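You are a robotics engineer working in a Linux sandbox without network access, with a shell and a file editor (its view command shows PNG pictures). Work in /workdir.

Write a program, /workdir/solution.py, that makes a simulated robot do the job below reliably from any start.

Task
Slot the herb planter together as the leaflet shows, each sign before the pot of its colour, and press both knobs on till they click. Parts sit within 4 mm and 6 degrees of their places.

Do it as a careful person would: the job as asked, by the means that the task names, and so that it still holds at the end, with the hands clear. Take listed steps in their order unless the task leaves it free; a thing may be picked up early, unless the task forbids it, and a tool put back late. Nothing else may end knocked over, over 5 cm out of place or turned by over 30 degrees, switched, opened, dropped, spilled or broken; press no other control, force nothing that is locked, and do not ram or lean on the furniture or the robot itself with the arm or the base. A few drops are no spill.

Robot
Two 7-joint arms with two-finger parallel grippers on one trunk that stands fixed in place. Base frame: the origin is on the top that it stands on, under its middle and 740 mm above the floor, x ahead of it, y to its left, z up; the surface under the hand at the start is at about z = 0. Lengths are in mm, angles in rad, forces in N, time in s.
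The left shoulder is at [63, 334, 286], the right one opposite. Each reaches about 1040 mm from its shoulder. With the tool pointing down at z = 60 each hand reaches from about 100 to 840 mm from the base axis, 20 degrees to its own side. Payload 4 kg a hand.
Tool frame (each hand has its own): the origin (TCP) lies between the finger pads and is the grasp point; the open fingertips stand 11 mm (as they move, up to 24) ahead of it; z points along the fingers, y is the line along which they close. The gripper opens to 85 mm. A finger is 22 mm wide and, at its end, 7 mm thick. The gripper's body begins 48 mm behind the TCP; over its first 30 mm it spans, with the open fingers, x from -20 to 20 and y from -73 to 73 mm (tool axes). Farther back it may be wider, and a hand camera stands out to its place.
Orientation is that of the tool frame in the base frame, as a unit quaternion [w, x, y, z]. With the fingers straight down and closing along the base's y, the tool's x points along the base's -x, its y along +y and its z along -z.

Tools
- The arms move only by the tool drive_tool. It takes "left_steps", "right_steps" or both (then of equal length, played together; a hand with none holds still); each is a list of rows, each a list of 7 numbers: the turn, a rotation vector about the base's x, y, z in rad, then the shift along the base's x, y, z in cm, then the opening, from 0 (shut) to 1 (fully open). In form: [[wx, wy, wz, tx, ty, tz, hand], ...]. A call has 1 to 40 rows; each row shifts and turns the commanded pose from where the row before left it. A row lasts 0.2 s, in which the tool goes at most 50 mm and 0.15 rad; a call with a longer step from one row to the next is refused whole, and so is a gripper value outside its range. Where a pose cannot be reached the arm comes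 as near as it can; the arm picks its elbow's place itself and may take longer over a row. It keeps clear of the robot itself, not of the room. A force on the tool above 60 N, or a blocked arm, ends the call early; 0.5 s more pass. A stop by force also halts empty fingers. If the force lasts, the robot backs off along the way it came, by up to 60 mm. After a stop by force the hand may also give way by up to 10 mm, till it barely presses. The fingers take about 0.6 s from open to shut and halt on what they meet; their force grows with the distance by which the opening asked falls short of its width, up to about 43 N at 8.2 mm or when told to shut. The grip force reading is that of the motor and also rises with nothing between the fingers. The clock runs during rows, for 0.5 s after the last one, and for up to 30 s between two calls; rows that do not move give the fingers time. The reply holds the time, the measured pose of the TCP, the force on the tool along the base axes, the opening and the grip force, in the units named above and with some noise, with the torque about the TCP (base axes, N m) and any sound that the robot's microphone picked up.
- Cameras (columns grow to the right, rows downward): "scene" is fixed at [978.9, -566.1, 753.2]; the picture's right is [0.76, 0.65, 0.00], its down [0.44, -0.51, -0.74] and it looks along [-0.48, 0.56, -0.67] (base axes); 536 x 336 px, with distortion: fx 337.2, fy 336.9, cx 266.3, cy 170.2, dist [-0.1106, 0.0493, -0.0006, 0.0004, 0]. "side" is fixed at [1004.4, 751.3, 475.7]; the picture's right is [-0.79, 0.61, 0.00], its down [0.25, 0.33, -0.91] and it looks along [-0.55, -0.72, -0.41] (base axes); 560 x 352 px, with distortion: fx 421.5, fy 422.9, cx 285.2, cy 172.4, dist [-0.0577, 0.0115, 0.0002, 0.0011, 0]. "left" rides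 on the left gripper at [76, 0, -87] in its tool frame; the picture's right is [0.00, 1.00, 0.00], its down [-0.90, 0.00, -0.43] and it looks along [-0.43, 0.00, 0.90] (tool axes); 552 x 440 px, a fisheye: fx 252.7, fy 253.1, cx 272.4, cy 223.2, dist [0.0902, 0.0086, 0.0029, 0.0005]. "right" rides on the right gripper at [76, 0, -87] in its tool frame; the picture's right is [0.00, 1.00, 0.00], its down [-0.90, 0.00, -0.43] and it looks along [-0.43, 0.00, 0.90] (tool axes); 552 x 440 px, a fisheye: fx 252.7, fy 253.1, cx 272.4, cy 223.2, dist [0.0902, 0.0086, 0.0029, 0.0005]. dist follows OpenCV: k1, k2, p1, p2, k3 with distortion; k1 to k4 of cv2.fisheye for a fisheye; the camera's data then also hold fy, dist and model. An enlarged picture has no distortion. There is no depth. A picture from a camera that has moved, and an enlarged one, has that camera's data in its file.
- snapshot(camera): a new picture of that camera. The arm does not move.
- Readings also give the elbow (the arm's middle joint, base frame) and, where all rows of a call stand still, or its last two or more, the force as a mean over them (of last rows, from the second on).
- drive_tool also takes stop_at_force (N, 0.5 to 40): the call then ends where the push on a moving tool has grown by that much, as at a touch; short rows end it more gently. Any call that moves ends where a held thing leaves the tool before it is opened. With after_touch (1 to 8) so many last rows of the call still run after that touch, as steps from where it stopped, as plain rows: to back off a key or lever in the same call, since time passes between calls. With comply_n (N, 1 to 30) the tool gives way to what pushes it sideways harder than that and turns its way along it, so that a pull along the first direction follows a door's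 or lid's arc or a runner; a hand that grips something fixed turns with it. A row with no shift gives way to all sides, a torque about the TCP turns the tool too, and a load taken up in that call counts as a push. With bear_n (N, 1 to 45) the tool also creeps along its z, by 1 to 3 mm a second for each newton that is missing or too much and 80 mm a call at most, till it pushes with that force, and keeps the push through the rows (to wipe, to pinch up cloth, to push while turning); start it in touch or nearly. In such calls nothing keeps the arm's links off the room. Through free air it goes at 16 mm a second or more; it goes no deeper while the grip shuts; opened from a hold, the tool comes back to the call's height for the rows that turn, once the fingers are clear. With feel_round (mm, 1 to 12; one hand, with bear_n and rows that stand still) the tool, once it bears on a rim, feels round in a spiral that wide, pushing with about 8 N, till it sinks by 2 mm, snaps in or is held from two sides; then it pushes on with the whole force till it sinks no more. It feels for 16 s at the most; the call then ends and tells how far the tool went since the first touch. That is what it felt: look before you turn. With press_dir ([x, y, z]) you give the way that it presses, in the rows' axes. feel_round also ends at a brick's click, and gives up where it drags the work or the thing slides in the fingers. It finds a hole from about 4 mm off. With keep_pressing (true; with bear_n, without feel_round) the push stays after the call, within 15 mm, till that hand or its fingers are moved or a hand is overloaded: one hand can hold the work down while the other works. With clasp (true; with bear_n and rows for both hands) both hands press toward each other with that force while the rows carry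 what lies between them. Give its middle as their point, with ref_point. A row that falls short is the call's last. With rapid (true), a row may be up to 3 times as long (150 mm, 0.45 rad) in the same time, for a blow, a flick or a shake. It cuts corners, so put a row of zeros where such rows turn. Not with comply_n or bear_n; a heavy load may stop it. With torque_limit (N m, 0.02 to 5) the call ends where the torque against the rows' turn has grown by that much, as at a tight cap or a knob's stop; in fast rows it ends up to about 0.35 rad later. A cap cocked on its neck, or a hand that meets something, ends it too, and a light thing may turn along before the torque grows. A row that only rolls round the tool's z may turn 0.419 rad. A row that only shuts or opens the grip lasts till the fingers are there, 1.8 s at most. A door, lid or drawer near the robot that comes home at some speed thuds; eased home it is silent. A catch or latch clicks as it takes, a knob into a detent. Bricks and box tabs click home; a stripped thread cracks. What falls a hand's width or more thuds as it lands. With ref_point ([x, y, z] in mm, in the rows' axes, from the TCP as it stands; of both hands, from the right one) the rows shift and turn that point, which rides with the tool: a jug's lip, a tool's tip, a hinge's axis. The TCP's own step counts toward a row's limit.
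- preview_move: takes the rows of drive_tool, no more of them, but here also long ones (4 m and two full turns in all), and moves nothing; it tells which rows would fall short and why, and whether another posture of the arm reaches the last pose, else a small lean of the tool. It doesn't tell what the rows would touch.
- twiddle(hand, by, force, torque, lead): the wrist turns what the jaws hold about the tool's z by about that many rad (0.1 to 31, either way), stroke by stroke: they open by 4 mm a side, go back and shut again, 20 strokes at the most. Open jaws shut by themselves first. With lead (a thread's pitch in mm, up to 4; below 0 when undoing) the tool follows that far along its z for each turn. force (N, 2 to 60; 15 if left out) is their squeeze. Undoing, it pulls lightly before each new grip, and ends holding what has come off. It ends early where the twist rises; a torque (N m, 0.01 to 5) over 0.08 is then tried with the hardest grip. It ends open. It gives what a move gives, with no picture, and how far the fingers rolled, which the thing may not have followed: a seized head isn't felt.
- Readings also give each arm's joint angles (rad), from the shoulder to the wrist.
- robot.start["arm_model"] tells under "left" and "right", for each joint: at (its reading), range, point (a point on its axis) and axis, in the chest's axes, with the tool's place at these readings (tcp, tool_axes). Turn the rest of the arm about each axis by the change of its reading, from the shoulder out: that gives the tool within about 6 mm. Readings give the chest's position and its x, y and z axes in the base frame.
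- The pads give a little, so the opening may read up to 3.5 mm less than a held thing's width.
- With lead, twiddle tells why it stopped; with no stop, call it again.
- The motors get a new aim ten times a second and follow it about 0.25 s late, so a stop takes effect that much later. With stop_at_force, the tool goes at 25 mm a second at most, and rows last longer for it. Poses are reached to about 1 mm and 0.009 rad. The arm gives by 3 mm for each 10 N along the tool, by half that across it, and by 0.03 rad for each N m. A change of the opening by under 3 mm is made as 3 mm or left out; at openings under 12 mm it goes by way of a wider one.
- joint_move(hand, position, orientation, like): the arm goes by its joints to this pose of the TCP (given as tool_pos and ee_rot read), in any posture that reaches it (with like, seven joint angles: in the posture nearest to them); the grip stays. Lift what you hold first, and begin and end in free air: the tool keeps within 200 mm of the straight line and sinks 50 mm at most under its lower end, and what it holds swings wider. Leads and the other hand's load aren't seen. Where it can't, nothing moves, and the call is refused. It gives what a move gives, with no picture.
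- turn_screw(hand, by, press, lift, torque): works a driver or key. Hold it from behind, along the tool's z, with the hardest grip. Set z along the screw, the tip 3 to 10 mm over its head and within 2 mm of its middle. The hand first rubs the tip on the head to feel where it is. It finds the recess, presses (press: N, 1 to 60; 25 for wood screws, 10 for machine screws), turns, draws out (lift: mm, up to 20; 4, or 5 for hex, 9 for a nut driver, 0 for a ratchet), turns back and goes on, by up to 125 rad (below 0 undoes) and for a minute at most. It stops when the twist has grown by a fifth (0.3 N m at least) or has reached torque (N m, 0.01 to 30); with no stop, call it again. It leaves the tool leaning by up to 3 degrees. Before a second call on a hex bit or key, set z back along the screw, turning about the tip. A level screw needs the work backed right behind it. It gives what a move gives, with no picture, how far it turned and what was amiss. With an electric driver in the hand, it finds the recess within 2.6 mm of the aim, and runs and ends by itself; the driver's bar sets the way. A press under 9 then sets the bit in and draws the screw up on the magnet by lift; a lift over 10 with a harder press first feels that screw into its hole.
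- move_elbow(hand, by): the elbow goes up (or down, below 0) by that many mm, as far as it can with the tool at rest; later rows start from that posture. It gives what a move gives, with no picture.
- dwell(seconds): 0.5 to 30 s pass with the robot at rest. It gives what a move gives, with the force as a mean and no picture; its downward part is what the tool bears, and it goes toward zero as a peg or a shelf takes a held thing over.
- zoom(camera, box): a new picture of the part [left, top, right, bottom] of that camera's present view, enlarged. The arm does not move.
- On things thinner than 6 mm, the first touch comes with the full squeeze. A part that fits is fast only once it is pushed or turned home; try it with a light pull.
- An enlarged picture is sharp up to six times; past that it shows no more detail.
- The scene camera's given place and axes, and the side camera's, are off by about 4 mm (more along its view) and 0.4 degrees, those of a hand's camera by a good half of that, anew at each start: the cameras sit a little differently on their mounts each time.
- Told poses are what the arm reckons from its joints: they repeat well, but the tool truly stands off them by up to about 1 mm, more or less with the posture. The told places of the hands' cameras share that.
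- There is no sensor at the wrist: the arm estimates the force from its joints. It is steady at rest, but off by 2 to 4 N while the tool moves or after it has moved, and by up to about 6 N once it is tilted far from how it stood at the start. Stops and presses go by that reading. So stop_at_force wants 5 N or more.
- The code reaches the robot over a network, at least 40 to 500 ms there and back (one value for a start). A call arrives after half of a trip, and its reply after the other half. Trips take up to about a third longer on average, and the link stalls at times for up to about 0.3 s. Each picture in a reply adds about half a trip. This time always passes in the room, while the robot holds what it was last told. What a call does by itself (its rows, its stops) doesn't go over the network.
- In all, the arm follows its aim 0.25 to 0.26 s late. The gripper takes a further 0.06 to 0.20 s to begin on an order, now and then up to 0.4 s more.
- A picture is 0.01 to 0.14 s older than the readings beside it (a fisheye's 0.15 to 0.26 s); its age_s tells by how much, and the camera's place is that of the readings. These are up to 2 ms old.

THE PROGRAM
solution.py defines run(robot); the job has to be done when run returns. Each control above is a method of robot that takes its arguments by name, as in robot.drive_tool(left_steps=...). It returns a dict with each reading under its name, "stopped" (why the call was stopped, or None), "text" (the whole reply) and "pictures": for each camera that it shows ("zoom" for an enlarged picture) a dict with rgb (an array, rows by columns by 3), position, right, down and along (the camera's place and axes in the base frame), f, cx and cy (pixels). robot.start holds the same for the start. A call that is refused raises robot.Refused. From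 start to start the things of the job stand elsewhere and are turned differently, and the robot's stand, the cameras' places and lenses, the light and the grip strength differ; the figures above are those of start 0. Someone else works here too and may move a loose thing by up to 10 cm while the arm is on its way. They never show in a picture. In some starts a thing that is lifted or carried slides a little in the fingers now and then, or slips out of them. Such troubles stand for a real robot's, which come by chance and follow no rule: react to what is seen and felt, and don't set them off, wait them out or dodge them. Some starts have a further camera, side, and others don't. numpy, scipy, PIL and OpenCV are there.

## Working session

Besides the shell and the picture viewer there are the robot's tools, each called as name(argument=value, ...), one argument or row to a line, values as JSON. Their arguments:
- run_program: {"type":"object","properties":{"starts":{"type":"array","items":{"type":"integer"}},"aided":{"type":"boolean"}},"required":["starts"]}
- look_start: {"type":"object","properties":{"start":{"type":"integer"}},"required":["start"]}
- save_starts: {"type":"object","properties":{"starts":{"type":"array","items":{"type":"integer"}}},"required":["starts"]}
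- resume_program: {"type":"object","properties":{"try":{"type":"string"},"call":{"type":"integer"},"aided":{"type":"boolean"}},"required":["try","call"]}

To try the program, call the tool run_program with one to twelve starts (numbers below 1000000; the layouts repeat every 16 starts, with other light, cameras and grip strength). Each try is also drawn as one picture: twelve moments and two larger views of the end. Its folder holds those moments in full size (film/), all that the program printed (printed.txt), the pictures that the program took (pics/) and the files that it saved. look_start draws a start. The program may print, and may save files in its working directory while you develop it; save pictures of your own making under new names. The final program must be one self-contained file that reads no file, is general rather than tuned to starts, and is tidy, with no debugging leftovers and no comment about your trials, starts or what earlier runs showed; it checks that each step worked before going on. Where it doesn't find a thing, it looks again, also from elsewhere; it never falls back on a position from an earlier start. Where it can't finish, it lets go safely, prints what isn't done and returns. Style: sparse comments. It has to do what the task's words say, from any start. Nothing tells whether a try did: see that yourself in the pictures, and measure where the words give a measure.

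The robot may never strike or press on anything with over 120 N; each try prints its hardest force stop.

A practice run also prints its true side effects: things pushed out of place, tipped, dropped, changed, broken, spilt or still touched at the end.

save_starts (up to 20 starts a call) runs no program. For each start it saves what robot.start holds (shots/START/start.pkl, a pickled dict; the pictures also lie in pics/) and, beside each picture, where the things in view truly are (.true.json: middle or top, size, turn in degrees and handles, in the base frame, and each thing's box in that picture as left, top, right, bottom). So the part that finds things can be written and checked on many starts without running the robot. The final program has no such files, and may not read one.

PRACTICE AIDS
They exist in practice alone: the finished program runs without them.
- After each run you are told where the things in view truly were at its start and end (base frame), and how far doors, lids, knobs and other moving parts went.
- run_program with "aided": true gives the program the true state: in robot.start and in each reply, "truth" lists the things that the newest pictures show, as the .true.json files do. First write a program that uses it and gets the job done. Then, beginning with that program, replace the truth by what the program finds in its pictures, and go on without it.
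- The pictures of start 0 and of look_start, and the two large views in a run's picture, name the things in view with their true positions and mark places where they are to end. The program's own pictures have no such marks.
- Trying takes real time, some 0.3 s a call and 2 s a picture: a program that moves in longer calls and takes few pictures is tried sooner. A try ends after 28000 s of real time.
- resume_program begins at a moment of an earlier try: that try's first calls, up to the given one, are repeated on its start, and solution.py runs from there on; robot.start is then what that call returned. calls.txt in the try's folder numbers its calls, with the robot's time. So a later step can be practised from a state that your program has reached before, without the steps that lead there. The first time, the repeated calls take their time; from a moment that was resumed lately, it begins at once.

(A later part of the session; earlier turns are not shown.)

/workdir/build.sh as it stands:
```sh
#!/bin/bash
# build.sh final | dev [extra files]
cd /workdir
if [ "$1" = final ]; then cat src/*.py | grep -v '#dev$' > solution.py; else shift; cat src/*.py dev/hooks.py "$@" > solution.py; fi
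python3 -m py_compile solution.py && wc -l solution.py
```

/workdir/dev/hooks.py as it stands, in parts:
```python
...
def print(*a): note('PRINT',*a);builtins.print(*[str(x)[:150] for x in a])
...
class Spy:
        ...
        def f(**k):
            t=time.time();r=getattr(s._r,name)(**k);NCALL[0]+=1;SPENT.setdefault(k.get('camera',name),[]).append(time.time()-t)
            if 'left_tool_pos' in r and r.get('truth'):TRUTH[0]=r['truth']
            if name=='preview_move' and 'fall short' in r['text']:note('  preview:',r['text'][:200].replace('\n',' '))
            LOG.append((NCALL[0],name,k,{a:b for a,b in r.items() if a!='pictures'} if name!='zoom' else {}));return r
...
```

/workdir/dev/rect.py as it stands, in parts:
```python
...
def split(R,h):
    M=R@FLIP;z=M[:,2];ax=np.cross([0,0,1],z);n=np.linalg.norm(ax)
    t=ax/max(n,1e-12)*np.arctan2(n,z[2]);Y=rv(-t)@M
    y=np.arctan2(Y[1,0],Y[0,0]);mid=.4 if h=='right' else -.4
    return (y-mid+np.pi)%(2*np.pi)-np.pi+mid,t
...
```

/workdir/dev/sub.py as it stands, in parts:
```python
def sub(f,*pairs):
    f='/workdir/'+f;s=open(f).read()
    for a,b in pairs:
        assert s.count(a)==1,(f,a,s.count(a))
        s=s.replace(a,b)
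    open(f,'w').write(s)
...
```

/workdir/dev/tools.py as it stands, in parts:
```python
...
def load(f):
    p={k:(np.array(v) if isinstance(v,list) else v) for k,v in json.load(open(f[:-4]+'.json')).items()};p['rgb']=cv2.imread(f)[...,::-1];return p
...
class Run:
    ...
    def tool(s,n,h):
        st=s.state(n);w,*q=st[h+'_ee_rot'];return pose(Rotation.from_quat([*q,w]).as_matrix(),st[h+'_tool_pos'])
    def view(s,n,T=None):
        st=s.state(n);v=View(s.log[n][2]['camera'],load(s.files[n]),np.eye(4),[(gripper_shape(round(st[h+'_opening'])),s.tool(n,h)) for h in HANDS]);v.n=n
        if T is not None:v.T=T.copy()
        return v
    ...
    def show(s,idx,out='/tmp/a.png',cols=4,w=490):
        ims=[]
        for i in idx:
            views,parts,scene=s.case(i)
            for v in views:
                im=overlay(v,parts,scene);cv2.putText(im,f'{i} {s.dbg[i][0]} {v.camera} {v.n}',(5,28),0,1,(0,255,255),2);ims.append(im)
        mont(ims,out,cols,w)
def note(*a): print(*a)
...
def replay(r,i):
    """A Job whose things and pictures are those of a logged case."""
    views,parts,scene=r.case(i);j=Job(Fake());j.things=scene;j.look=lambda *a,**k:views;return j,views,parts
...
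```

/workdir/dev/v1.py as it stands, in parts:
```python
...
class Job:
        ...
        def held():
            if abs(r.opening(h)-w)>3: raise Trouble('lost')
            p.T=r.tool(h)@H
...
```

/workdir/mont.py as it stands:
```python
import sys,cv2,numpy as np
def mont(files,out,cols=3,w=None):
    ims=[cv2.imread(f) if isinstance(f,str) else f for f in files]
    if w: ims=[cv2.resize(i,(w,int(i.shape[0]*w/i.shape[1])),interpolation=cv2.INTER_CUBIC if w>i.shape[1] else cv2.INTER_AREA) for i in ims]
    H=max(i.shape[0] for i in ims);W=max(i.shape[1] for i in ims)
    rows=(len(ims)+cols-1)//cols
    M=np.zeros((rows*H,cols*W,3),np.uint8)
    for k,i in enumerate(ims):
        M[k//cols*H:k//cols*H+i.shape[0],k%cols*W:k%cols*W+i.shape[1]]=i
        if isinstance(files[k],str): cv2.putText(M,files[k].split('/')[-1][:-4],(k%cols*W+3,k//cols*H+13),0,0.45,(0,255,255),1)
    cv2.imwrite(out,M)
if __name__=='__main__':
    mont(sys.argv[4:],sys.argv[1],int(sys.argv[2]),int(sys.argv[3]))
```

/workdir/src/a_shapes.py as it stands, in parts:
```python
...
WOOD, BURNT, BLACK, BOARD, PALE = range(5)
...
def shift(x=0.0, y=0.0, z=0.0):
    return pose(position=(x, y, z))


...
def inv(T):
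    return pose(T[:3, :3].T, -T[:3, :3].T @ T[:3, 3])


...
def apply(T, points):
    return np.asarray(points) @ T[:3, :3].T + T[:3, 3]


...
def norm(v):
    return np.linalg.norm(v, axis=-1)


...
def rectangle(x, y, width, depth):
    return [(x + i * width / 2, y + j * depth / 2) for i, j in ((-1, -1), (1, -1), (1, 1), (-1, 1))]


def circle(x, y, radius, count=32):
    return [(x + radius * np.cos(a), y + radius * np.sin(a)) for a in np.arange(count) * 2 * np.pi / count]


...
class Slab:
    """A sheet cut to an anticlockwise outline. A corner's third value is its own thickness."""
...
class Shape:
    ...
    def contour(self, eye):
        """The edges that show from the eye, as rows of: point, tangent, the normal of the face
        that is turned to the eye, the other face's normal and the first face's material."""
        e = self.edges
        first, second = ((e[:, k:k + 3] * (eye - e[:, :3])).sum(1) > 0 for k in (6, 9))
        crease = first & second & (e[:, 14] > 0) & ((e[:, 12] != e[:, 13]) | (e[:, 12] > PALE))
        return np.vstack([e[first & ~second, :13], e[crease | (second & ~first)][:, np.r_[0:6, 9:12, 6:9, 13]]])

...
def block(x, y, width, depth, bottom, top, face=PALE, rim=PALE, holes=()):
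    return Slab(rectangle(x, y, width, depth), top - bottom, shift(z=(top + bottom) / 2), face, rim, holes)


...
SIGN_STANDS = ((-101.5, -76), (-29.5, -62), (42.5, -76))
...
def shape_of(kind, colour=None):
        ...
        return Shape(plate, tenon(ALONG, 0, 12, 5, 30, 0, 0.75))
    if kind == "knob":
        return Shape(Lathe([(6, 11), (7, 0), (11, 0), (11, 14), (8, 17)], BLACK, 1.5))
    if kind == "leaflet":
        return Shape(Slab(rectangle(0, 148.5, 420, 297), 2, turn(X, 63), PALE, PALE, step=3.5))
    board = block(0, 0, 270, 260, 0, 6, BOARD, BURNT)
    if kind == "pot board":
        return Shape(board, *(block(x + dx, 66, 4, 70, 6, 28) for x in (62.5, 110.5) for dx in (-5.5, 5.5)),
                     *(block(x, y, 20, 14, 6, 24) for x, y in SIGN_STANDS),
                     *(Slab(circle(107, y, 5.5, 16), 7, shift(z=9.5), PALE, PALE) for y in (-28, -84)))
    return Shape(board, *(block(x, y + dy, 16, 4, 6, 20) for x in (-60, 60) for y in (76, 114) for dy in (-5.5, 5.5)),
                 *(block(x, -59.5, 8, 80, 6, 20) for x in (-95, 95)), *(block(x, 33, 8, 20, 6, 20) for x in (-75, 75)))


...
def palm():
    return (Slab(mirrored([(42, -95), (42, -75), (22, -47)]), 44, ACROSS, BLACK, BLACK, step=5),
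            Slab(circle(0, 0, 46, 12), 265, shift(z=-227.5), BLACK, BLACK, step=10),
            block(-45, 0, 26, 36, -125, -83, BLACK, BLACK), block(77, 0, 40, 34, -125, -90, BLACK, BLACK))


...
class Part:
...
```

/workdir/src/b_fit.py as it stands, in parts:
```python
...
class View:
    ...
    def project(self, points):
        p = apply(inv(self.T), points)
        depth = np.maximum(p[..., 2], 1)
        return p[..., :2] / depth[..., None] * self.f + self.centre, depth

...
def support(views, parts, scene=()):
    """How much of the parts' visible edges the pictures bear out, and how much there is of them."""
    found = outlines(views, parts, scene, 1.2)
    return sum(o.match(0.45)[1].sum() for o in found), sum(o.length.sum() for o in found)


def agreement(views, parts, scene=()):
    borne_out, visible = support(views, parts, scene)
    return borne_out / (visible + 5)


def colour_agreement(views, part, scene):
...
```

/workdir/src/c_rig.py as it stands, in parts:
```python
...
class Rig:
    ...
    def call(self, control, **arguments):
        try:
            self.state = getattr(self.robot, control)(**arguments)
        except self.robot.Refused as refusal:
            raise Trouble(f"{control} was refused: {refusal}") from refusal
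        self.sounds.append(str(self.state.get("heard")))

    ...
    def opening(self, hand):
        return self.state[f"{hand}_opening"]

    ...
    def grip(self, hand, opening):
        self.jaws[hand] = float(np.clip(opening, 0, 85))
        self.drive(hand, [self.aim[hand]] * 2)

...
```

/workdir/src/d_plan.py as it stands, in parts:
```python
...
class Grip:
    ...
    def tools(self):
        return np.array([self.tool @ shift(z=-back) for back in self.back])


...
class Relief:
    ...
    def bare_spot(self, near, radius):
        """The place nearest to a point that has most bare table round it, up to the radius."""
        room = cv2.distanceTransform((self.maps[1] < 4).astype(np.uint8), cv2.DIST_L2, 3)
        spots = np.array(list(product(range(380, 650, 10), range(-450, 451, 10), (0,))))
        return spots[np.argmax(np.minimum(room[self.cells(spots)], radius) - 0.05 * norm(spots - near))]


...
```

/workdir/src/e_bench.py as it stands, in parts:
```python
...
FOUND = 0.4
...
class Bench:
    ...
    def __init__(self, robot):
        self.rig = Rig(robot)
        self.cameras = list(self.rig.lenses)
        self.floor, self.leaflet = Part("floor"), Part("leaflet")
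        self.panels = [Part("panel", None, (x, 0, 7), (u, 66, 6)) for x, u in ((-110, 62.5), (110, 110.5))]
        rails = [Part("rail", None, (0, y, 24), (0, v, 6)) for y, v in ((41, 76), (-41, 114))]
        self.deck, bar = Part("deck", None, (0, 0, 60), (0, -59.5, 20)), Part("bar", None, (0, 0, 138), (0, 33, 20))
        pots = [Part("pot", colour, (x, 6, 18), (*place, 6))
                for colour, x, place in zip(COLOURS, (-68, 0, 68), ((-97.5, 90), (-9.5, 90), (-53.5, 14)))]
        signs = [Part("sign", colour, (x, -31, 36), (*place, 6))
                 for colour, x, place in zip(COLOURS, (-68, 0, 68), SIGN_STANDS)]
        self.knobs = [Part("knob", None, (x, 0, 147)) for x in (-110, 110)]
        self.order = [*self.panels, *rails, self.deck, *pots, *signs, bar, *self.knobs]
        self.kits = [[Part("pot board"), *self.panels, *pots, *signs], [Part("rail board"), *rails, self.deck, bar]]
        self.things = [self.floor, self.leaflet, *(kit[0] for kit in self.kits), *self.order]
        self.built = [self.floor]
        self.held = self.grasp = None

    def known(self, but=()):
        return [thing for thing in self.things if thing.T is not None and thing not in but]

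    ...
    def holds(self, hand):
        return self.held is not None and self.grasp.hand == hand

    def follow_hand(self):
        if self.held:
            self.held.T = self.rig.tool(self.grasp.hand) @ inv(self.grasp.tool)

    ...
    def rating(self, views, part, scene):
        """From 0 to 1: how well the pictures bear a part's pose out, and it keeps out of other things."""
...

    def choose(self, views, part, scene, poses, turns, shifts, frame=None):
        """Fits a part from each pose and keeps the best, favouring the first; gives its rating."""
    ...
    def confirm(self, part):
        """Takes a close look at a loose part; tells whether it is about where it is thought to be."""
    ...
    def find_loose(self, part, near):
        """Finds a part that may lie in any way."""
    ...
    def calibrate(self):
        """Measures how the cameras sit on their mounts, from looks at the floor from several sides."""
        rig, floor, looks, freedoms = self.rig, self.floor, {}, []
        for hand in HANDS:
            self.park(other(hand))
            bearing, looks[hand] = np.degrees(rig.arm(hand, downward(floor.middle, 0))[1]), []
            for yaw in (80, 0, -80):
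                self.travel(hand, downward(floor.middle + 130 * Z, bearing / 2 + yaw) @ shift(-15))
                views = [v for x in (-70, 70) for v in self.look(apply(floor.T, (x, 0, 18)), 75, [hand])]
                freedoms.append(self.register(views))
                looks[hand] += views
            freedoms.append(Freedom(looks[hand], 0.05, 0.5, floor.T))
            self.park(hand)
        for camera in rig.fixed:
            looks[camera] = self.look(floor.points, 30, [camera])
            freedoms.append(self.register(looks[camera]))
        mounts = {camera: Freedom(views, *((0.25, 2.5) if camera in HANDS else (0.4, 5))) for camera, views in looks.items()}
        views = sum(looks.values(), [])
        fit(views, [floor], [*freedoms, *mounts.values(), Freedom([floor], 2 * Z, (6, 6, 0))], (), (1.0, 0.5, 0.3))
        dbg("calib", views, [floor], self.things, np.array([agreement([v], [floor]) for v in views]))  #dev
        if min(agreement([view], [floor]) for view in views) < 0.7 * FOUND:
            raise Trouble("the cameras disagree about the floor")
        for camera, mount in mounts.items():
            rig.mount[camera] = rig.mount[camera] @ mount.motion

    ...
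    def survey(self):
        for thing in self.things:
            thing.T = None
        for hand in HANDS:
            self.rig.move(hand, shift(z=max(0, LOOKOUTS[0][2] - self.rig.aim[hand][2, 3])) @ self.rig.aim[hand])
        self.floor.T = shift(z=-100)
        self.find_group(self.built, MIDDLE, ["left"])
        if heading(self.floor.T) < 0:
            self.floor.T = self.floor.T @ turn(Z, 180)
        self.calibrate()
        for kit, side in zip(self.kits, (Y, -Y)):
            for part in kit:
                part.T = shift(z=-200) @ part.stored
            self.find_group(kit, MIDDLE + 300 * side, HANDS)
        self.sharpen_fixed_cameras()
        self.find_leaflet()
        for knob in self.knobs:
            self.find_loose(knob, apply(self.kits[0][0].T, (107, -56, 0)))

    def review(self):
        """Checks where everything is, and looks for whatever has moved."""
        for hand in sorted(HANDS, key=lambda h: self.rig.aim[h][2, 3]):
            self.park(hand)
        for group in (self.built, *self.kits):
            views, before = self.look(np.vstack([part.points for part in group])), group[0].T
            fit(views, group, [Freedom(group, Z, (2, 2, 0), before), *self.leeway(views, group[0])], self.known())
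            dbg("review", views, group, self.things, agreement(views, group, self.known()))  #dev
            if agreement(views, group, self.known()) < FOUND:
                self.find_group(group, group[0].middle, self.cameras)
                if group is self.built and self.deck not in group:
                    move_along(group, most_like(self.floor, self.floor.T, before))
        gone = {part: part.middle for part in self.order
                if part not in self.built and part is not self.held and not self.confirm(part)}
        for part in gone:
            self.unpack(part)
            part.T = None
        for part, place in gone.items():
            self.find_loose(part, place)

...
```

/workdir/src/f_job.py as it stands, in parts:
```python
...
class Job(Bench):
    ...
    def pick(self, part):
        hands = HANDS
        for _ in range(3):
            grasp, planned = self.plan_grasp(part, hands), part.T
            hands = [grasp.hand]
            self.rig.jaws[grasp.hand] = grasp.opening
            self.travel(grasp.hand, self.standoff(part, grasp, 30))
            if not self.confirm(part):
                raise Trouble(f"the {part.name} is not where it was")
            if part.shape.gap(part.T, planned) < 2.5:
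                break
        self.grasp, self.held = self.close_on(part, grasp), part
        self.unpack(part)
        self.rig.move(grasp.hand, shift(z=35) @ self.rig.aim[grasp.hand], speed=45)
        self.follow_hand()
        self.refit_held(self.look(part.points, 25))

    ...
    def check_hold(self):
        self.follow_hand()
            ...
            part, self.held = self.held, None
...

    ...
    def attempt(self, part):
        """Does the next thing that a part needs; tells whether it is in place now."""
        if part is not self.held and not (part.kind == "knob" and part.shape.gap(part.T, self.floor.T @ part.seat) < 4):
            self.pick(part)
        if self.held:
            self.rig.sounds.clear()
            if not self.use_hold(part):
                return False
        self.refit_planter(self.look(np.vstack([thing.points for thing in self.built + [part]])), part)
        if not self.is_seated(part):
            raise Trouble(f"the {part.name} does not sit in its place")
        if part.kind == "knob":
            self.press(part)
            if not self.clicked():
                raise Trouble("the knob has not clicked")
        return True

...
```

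```bash
cd /workdir && sed -n 1,30p src/b_fit.py; cat dev/tools.py; cat dev/sub.py; cat dev/stats.py; ls; ls tries 2>/dev/null | tail -5; df -h /workdir | tail -1; nproc
```

```text
# ---------------------------------------------------------------- fitting models to pictures

class View:
    """An enlarged (pinhole) picture, its camera's pose and the grippers that may block it."""

    def __init__(self, camera, picture, mount, grippers):
        self.camera, self.grippers = camera, grippers
        self.told = camera_pose(picture)
        self.T = self.told @ mount
        self.f, self.centre = picture["f"], np.array([picture["cx"], picture["cy"]])
        self.rgb = cv2.GaussianBlur(np.asarray(picture["rgb"], np.float32), (0, 0), 0.7)
        self.size = np.array(self.rgb.shape[1::-1])

    @property
    def eye(self):
        return self.T[:3, 3]

    def project(self, points):
        p = apply(inv(self.T), points)
        depth = np.maximum(p[..., 2], 1)
        return p[..., :2] / depth[..., None] * self.f + self.centre, depth

    def sees(self, points, blockers):
        pixel, _ = self.project(points)
        seen = ((pixel > 4) & (pixel < self.size - 5)).all(1)
        for shape, T in self.grippers + blockers:
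            index = np.flatnonzero(seen)
            off_ray = np.cross(unit(points[index] - self.eye), apply(T, shape.middle) - self.eye)
            index = index[norm(off_ray) < shape.radius]
            if len(index):
import sys,json,glob,pickle,time,os
sys.path.insert(0,'/workdir')
from mont import mont
for _f in sorted(glob.glob('/workdir/src/*.py')): exec(compile(open(_f).read(),_f,'exec'))
np.set_printoptions(precision=2,suppress=True,linewidth=170)
def load(f):
    p={k:(np.array(v) if isinstance(v,list) else v) for k,v in json.load(open(f[:-4]+'.json')).items()};p['rgb']=cv2.imread(f)[...,::-1];return p
def mk(kind,c,yaw,colour=None):
    p=Part(kind,colour);p.T=shift(*c)@turn(Z,yaw);return p
def overlay(view,parts,scene=(),s=2,gam=.8):
    im=cv2.resize((255*(view.rgb[...,::-1]/255).clip(0,1)**gam).astype('u1'),None,fx=s,fy=s,interpolation=cv2.INTER_CUBIC)
    for o in outlines([view],parts,scene,1):
        off,w=o.match(.35)
        for p,k in zip(o.pixel,w/np.maximum(o.length,1e-6)):
            cv2.circle(im,tuple(np.round(((p+.5)*s-.5)*16).astype(int)),14,(0,255,0) if k>.4 else (0,0,255),-1,cv2.LINE_AA,4)
    return im
def desc(T): return f'{T[:3,3]} yaw {heading(T):.2f} up {np.degrees(T[:2,2])}'
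def rect(v,T,ur,vr,s=4,grid=10,gam=.7):
    u=np.arange(ur[0],ur[1],1/s);w=np.arange(vr[1],vr[0],-1/s);uu,vv=np.meshgrid(u,w)
    im=v.sample(v.project(apply(T,np.stack([uu,vv,0*uu],-1)))[0]);im=np.ascontiguousarray((255*(im[...,::-1]/255)**gam).astype('u1'));o=im.copy()
    for a in np.arange(np.ceil(ur[0]/grid)*grid,ur[1],grid):
        x=int(round((a-ur[0])*s));cv2.line(o,(x,0),(x,9999),(255,255,0),1);cv2.putText(im,'%g'%a,(x+2,10),0,.35,(0,255,255))
    for a in np.arange(np.ceil(vr[0]/grid)*grid,vr[1],grid):
        y=int(round((vr[1]-a)*s));cv2.line(o,(0,y),(9999,y),(255,255,0),1);cv2.putText(im,'%g'%a,(0,y-2),0,.35,(0,255,255))
    return cv2.addWeighted(im,.8,o,.2,0)
def dirs(n):
    n=str(n)
    if '/' in n: return [n]
    a,_,b=n.partition('.');return sorted(glob.glob(f'/workdir/runs/{int(a):03d}_'+(f'*start{b}' if b else '*')),key=lambda d:int(d.split('start')[-1].split('_')[0]))
class Run:
    def __init__(s,n):
        s.dir=dirs(n)[0];s.log=pickle.load(open(s.dir+'/log.pkl','rb'));s.dbg=pickle.load(open(s.dir+'/dbg.pkl','rb'))
        fs=sorted(glob.glob(s.dir+'/pics/*_zoom.png'),key=lambda f:int(os.path.basename(f).split('_')[0]))
        s.files=dict(zip([l[0] for l in s.log if l[1]=='zoom'],fs))
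    def state(s,n): return next(l[3] for l in s.log[n::-1] if 'left_tool_pos' in l[3])
    def tool(s,n,h):
        st=s.state(n);w,*q=st[h+'_ee_rot'];return pose(Rotation.from_quat([*q,w]).as_matrix(),st[h+'_tool_pos'])
    def view(s,n,T=None):
        st=s.state(n);v=View(s.log[n][2]['camera'],load(s.files[n]),np.eye(4),[(gripper_shape(round(st[h+'_opening'])),s.tool(n,h)) for h in HANDS]);v.n=n
        if T is not None:v.T=T.copy()
        return v
    def case(s,i):
        tag,n,vs,ps=s.dbg[i];views=[s.view(k,T) for k,c,T in vs];scene=[];parts=[]
        for kind,col,T,a in ps:
            p=Part(kind,col);p.T=T.copy();scene.append(p)
            if a:parts.append(p)
        return views,parts,scene
    def show(s,idx,out='/tmp/a.png',cols=4,w=490):
        ims=[]
        for i in idx:
            views,parts,scene=s.case(i)
            for v in views:
                im=overlay(v,parts,scene);cv2.putText(im,f'{i} {s.dbg[i][0]} {v.camera} {v.n}',(5,28),0,1,(0,255,255),2);ims.append(im)
        mont(ims,out,cols,w)
def note(*a): print(*a)
def dbg(tag,views,parts,scene,info=''): print(tag,np.round(info,2));LAST[:]=[views,parts,scene]
LAST=[]
class Fake:
    class Refused(Exception):pass
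    def __init__(s,n=0): s.start=pickle.load(open(f'/workdir/shots/{n}/start.pkl','rb'))
def true_job(tr,n=0):
    j=Job(Fake(n));o=j.order
    for p,i in zip([j.floor,*o],[0,1,3,2,4,5,7,9,11,8,10,12,6,13,14]):
        t=tr[i];p.T=shift(*t['centre'])@turn(Z,t['yaw'])@shift(z=-p.shape.hi[2]/2)
    for k in j.kits:k[0].T=k[1].T@inv(k[1].stored)
    return j
def replay(r,i):
    """A Job whose things and pictures are those of a logged case."""
    views,parts,scene=r.case(i);j=Job(Fake());j.things=scene;j.look=lambda *a,**k:views;return j,views,parts
def true_of(r,n,p):
    c=apply(p.T,(0,0,p.shape.hi[2]/2));t=min((t for t in r.state(n)['truth'] if p.kind in t['name'] and 'board' not in t['name']),key=lambda t:norm(c-t['centre']))
    return f"err {c-t['centre']} tilt {angle(p.T[:3,2],Z):.0f}/{t.get('tilt')}"
def sub(f,*pairs):
    f='/workdir/'+f;s=open(f).read()
    for a,b in pairs:
        assert s.count(a)==1,(f,a,s.count(a))
        s=s.replace(a,b)
    open(f,'w').write(s)
def between(f,a,b,new):
    f='/workdir/'+f;s=open(f).read();i=s.index(a);j=s.index(b,i+1);open(f,'w').write(s[:i]+new+s[j:])
# lowest ratings and worst errors per kind of look
import sys,re,glob,numpy as np,collections
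S=collections.defaultdict(list)
for n in sys.argv[1:]:
    for f in glob.glob(f'/workdir/runs/{int(n):03d}_*/out.txt'):
        for l in open(f):
            m=re.match(r'\d+\s+\[(\d+)\] (\w+) (?:green |orange |purple )?([a-z ]*?) ?(\[[^\]]*\]|[\d.]+) ',l)
            if m:
                v=np.array(m[4].strip('[]').split(),float);S[m[2],m[3]].append((v.min() if m[2] in('calib','sharpen') else v[0],f.split('/')[-2].replace('_start','.').lstrip('0')+':'+m[1],v))
for k,v in sorted(S.items()):
    v.sort(key=lambda a:a[0]);x=''
    if k[0]=='seated':
        a=np.array([w[2] for w in v]);x=f'shift {np.abs(a[:,1:4]).max(0).round(1)} turn {np.abs(a[:,4:]).max(0).round(1)}'
    print(*k,len(v),'med %.2f'%v[len(v)//2][0],' '.join(f'{a:.2f}({b})' for a,b,_ in v[:3]),x)
__pycache__
build.sh
dev
mont.py
old
pics
runs
shots
show_truth.py
solution.py
src
start0
/dev/vda        252G  4.0G   78G   5% /
2
```

```bash
cd /workdir && python3 dev/stats.py 13 | grep -E "sign|rail|knob"
```

```text
confirm knob 56 med 0.63 0.10(13.3:42) 0.12(13.3:33) 0.13(13.3:14) 
confirm rail 17 med 0.71 0.61(13.10:24) 0.62(13.5:40) 0.64(13.8:28) 
confirm sign 24 med 0.58 0.44(13.5:102) 0.47(13.3:126) 0.48(13.1:88) 
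gauge knob 32 med 0.73 0.63(13.2:102) 0.64(13.2:104) 0.64(13.2:109) 
gauge rail 32 med 0.73 0.60(13.2:34) 0.64(13.2:36) 0.68(13.2:27) 
gauge sign 48 med 0.78 0.66(13.2:87) 0.66(13.2:89) 0.68(13.2:79) 
group rail board 8 med 0.69 0.66(13.2:3) 0.67(13.8:3) 0.69(13.10:3) 
held knob 53 med 0.73 0.53(13.10:112) 0.53(13.5:119) 0.55(13.10:107) 
held rail 48 med 0.83 0.73(13.10:33) 0.77(13.2:25) 0.77(13.2:33) 
held sign 89 med 0.78 0.57(13.2:90) 0.63(13.5:103) 0.63(13.0:90) 
loose knob 54 med 0.19 0.04(13.3:38) 0.07(13.5:11) 0.08(13.3:35) 
seated knob 32 med 0.88 0.74(13.3:147) 0.74(13.2:105) 0.78(13.2:112) shift [0.9 1.3 1.1] turn [0.6 0.5 0. ]
seated rail 32 med 0.79 0.42(13.2:115) 0.57(13.5:135) 0.63(13.10:116) shift [1.  1.4 0.9] turn [0.8 0.3 0.5]
seated sign 48 med 0.76 0.55(13.1:130) 0.60(13.1:95) 0.60(13.0:123) shift [0.8 2.  0.5] turn [0.7 0.2 0.6]
```

```bash
cd /workdir && cat > /tmp/t.py <<'E'
exec(open('dev/sub.py').read())
sub('src/a_shapes.py',("*(block(x, y, 20, 14, 6, 24) for x, y in SIGN_STANDS)","*(block(x, y, 20, 14, 6, 24, holes=[rectangle(x, y, 14, 7)]) for x, y in SIGN_STANDS)"))
exec(open('dev/tools.py').read())
for n,i in (('13.5',102),('13.3',126),('13.1',88)):
    r=Run(n);j,v,p=replay(r,i);sc=j.known(p)
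    print(n,j.rating(v,p[0],sc),agreement(v,p,sc),colour_agreement(v,p[0],sc),[round(agreement([w],p,sc),2) for w in v])
Run('13.5').show([102],cols=4,w=480)
E
python3 /tmp/t.py
```

```text
13.5 0.5215745584144282 0.5215745584144282 0.8658536585365854 [np.float64(0.25), np.float64(0.77), np.float64(0.48)]
13.3 0.41897644641449766 0.41897644641449766 0.9432314410480349 [np.float64(0.07), np.float64(0.76), np.float64(0.39)]
13.1 0.3502528852376213 0.3502528852376213 0.961864406779661 [np.float64(0.13), np.float64(0.75), np.float64(0.16)]
```

View /tmp/a.png

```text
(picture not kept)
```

```bash
cd /workdir && grep -n "SIGN_STANDS" src/a_shapes.py && cat > /tmp/t.py <<'E'
exec(open('dev/tools.py').read())
r=Run('13.5');ims=[]
ns=[n for n in r.files if r.log[n][2]['camera'] in('scene','side')]
def area(n):
    b=r.log[n][2]['box'];return b[2]-b[0]
k=0
for n in sorted(ns,key=area)[::-1]:
    v=r.view(n)
    for sh,T in v.grippers:
        px,_=v.project(apply(T,np.array([[60,0,-190.]])))
        if (px>60).all() and (px<v.size-60).all():
            im=cv2.resize(v.rgb[...,::-1].astype('u1'),None,fx=2,fy=2)
            e=sh.contour(apply(inv(T),v.eye))
            for p in v.project(apply(T,e[:,:3]))[0]: cv2.circle(im,tuple((p*2).astype(int)),1,(0,0,255),-1)
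            cv2.putText(im,str(n),(5,28),0,1,(0,255,255),2);ims.append(im);break
    if len(ims)>=6:break
mont(ims,'/tmp/a.png',3,640)
E
python3 /tmp/t.py
```

```text
258:SIGN_STANDS = ((-101.5, -76), (-29.5, -62), (42.5, -76))
296:                     *(block(x, y, 20, 14, 6, 24, holes=[rectangle(x, y, 14, 7)]) for x, y in SIGN_STANDS),
```

View /tmp/a.png

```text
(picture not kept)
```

```bash
cd /workdir && python3 - <<'E'
exec(open('dev/sub.py').read())
sub('src/a_shapes.py',("block(77, 0, 40, 34, -125, -90, BLACK, BLACK))","block(77, 0, 40, 34, -125, -90, BLACK, BLACK),\n            Slab(rectangle(53, 0, 34, 92), 34, shift(z=-162), PALE, PALE, step=5))"))
E
sed -i "s/mont(ims,'\/tmp\/a.png',3,640)/mont(ims[1:4],'\/tmp\/a.png',3,500)/" /tmp/t.py && python3 /tmp/t.py
```

```text
(no output)
```

View /tmp/a.png

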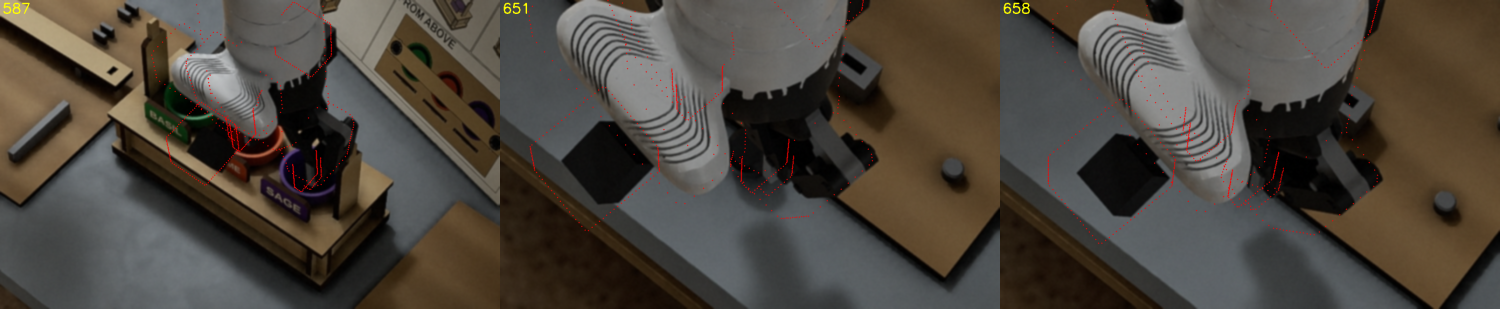

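```bash
cd /workdir && cat > /tmp/t.py <<'E'
exec(open('dev/tools.py').read())
for n,i in (('13.5',102),('13.3',126),('13.1',88),('13.2',115)):
    r=Run(n);j,v,p=replay(r,i);sc=j.known(p)
    print(n,j.choose(v,p[0],sc,[p[0].T],2,2),[np.round(support([w],p,sc)) for w in v])
r=Run('13.5');ims=[]
for n in (651,564,48):
    v=r.view(n);im=cv2.resize(v.rgb[...,::-1].astype('u1'),None,fx=2,fy=2)
    for sh,T in v.grippers:
        e=Shape(palm()[-1]).contour(apply(inv(T),v.eye))
        for p in v.project(apply(T,e[:,:3]))[0]: cv2.circle(im,tuple((p*2).astype(int)),3,(0,0,255),-1)
    ims.append(im)
mont(ims,'/tmp/a.png',3,500)
E
python3 /tmp/t.py
```

```text
    choose purple sign [0.77]
13.5 0.7710695928388305 [array([33., 77.]), array([126., 159.]), array([ 90., 181.])]
    choose purple sign [0.72]
13.3 0.7187655917996266 [array([ 11., 157.]), array([124., 158.]), array([ 50., 124.])]
    choose purple sign [0.75]
13.1 0.7469559824316238 [array([ 24., 177.]), array([118., 152.]), array([ 21., 134.])]
    choose rail [0.42]
13.2 0.4218255047177841 [array([10., 28.]), array([24., 40.]), array([ 7., 28.]), array([18., 51.])]
```

View /tmp/a.png

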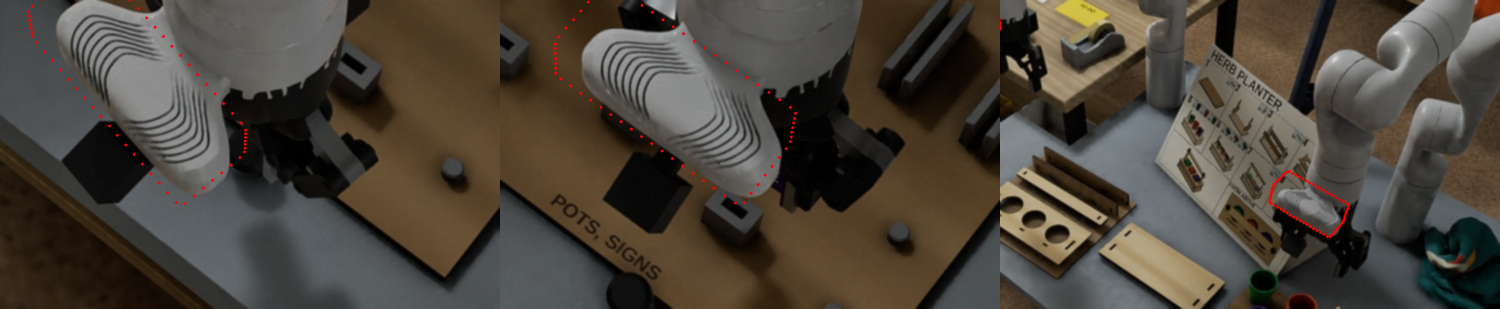

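```bash
cd /workdir && python3 - <<'E'
exec(open('dev/sub.py').read())
sub('src/d_plan.py',("range(-450, 451, 10)","range(-400, 401, 10)"))
sub('src/e_bench.py',
("""        self.knobs = [Part("knob", None, (x, 0, 147)) for x in (-110, 110)]
        self.order = [*self.panels, *rails, self.deck, *pots, *signs, bar, *self.knobs]
""","""        knobs = [Part("knob", None, (x, 0, 147), (107, -56, 6)) for x in (-110, 110)]
        self.order = [*self.panels, *rails, self.deck, *pots, *signs, bar, *knobs]
"""),
("""        for knob in self.knobs:
            self.find_loose(knob, apply(self.kits[0][0].T, (107, -56, 0)))
""",""),
("""        gone = {part: part.middle for part in self.order
                if part not in self.built and part is not self.held and not self.confirm(part)}
""","""        loose = [part for part in self.known([*self.built, self.held]) if part in self.order]
        gone = {part: part.middle for part in loose if not self.confirm(part)}
"""),
("""        if min(agreement([view], [floor]) for view in views) < 0.7 * FOUND:
""","""        note("  strain", np.array([np.abs(f.total / f.spread).max() for f in freedoms]))  #dev
        strained = any(np.abs(f.total / f.spread).max() > 15 for f in freedoms)
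        if strained or min(agreement([view], [floor]) for view in views) < 0.7 * FOUND:
"""))
sub('src/f_job.py',
("""        if part is not self.held and not (part.kind""","""        if part.T is None:
            self.find_loose(part, (self.kits[0][0].T @ part.stored)[:3, 3])
        if part is not self.held and not (part.kind"""))
E
cat > dev/drops.py <<'E'
# practice only: opens my own fingers during a carry, to exercise the recovery code
_pick,_drive=Job.pick,Rig.drive
_D={'armed':None,'done':set(),'rng':None}
def pick(self,part):
    if _D['rng'] is None:
        _D['rng']=np.random.default_rng(int(abs(self.rig.robot.start['left_tool_pos'][0])*10)+SALT);_D['job']=self
    i=self.order.index(part);_D['armed']=None
    if i not in _D['done'] and _D['rng'].random()<CHANCE[part.kind]:
        _D['armed']=[_D['rng'].choice([_D['rng'].uniform(15,60),_D['rng'].uniform(60,260)]),0]
    _D['done'].add(i)
    return _pick(self,part)
def drive(self,hand,poses,**o):
    a=_D['armed']
    if a and _D['job'].holds(hand) and not o:
        d=a[1]+np.cumsum([norm((q-p)[:3,3]) for p,q in zip([self.aim[hand],*poses],poses)]);a[1]=d[-1]
        if d[-1]>a[0]:
            k=int(np.argmax(d>a[0]));_D['armed']=None
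            _drive(self,hand,poses[:k+1]);self.grip(hand,self.opening(hand)+8);self.call('dwell',seconds=0.6);self.grip(hand,0)
            print('TEST DROP',_D['job'].held.name,round(d[k]),self.tool(hand)[:3,3].round(),'opening',self.opening(hand))
            poses=poses[k:]
    return _drive(self,hand,poses,**o)
Job.pick,Rig.drive=pick,drive
E
cat > /tmp/cfg.py <<'E'
SALT=1
CHANCE=dict(panel=.4,rail=.4,deck=.6,pot=.35,sign=.35,bar=.7,knob=.5)
E
./build.sh dev dev/drops.py /tmp/cfg.py; for s in 0 1 2 3 4 5 6 7 8 9 10 11 12 13 14 15; do echo -n "$s:$(ls shots/$s/pics | grep -c side.png) "; done
```

```text
1753 solution.py
0:1 1:1 2:1 3:1 4:1 5:1 6:1 7:1 8:1 9:1 10:1 11:1 12:1 13:1 14:1 15:1 
```

```bash
cd /workdir && python3 - <<'E'
import glob,pickle
for f in sorted(glob.glob('runs/*/log.pkl')):
    try: L=pickle.load(open(f,'rb'))
    except Exception as e: continue
    for l in L:
        s=l[3].get('stopped') if len(l)>3 and isinstance(l[3],dict) else None
        if s and 'touch' not in s and 'push' not in s and 'force' not in s: print(f.split('/')[1],l[0],s[:150],l[3].get('left_opening'),l[3].get('right_opening'),l[3].get('heard'))
E
```

```text
009_start2 215 stopped in row 7 (left hand): the held thing left the tool; the commanded pose is now the measured one 0.0 28.8 thud
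011_start10 141 stopped in row 9 (right hand): the held thing left the tool; the commanded pose is now the measured one 15.9 0.0 thud
011_start10 195 stopped in row 4 (left hand): the held thing left the tool; the commanded pose is now the measured one 0.0 28.8 None
011_start11 403 stopped in row 7 (left hand): the arm was blocked; the commanded pose is now the measured one 36.1 36.3 None
011_start14 390 stopped in row 7 (left hand): the arm was blocked (forearm on something outside); the commanded pose is now the measured one 36.1 36.5 None
011_start8 144 stopped in row 7 (right hand): the held thing left the tool; the commanded pose is now the measured one 16.1 0.0 None
```

```bash
cd /workdir && python3 - <<'E'
exec(open('dev/sub.py').read())
sub('dev/drops.py',("            poses=poses[k:]\n","            self.state=dict(self.state,stopped='test drop');self.aim[hand]=self.tool(hand);return False\n"))
sub('src/f_job.py',("""speed=45)
        self.follow_hand()
""","""speed=45)
        self.check_hold()
"""))
E
echo "NOSIDE=1" >> /tmp/cfg.py; ./build.sh dev dev/drops.py /tmp/cfg.py
```

```text
1754 solution.py
```

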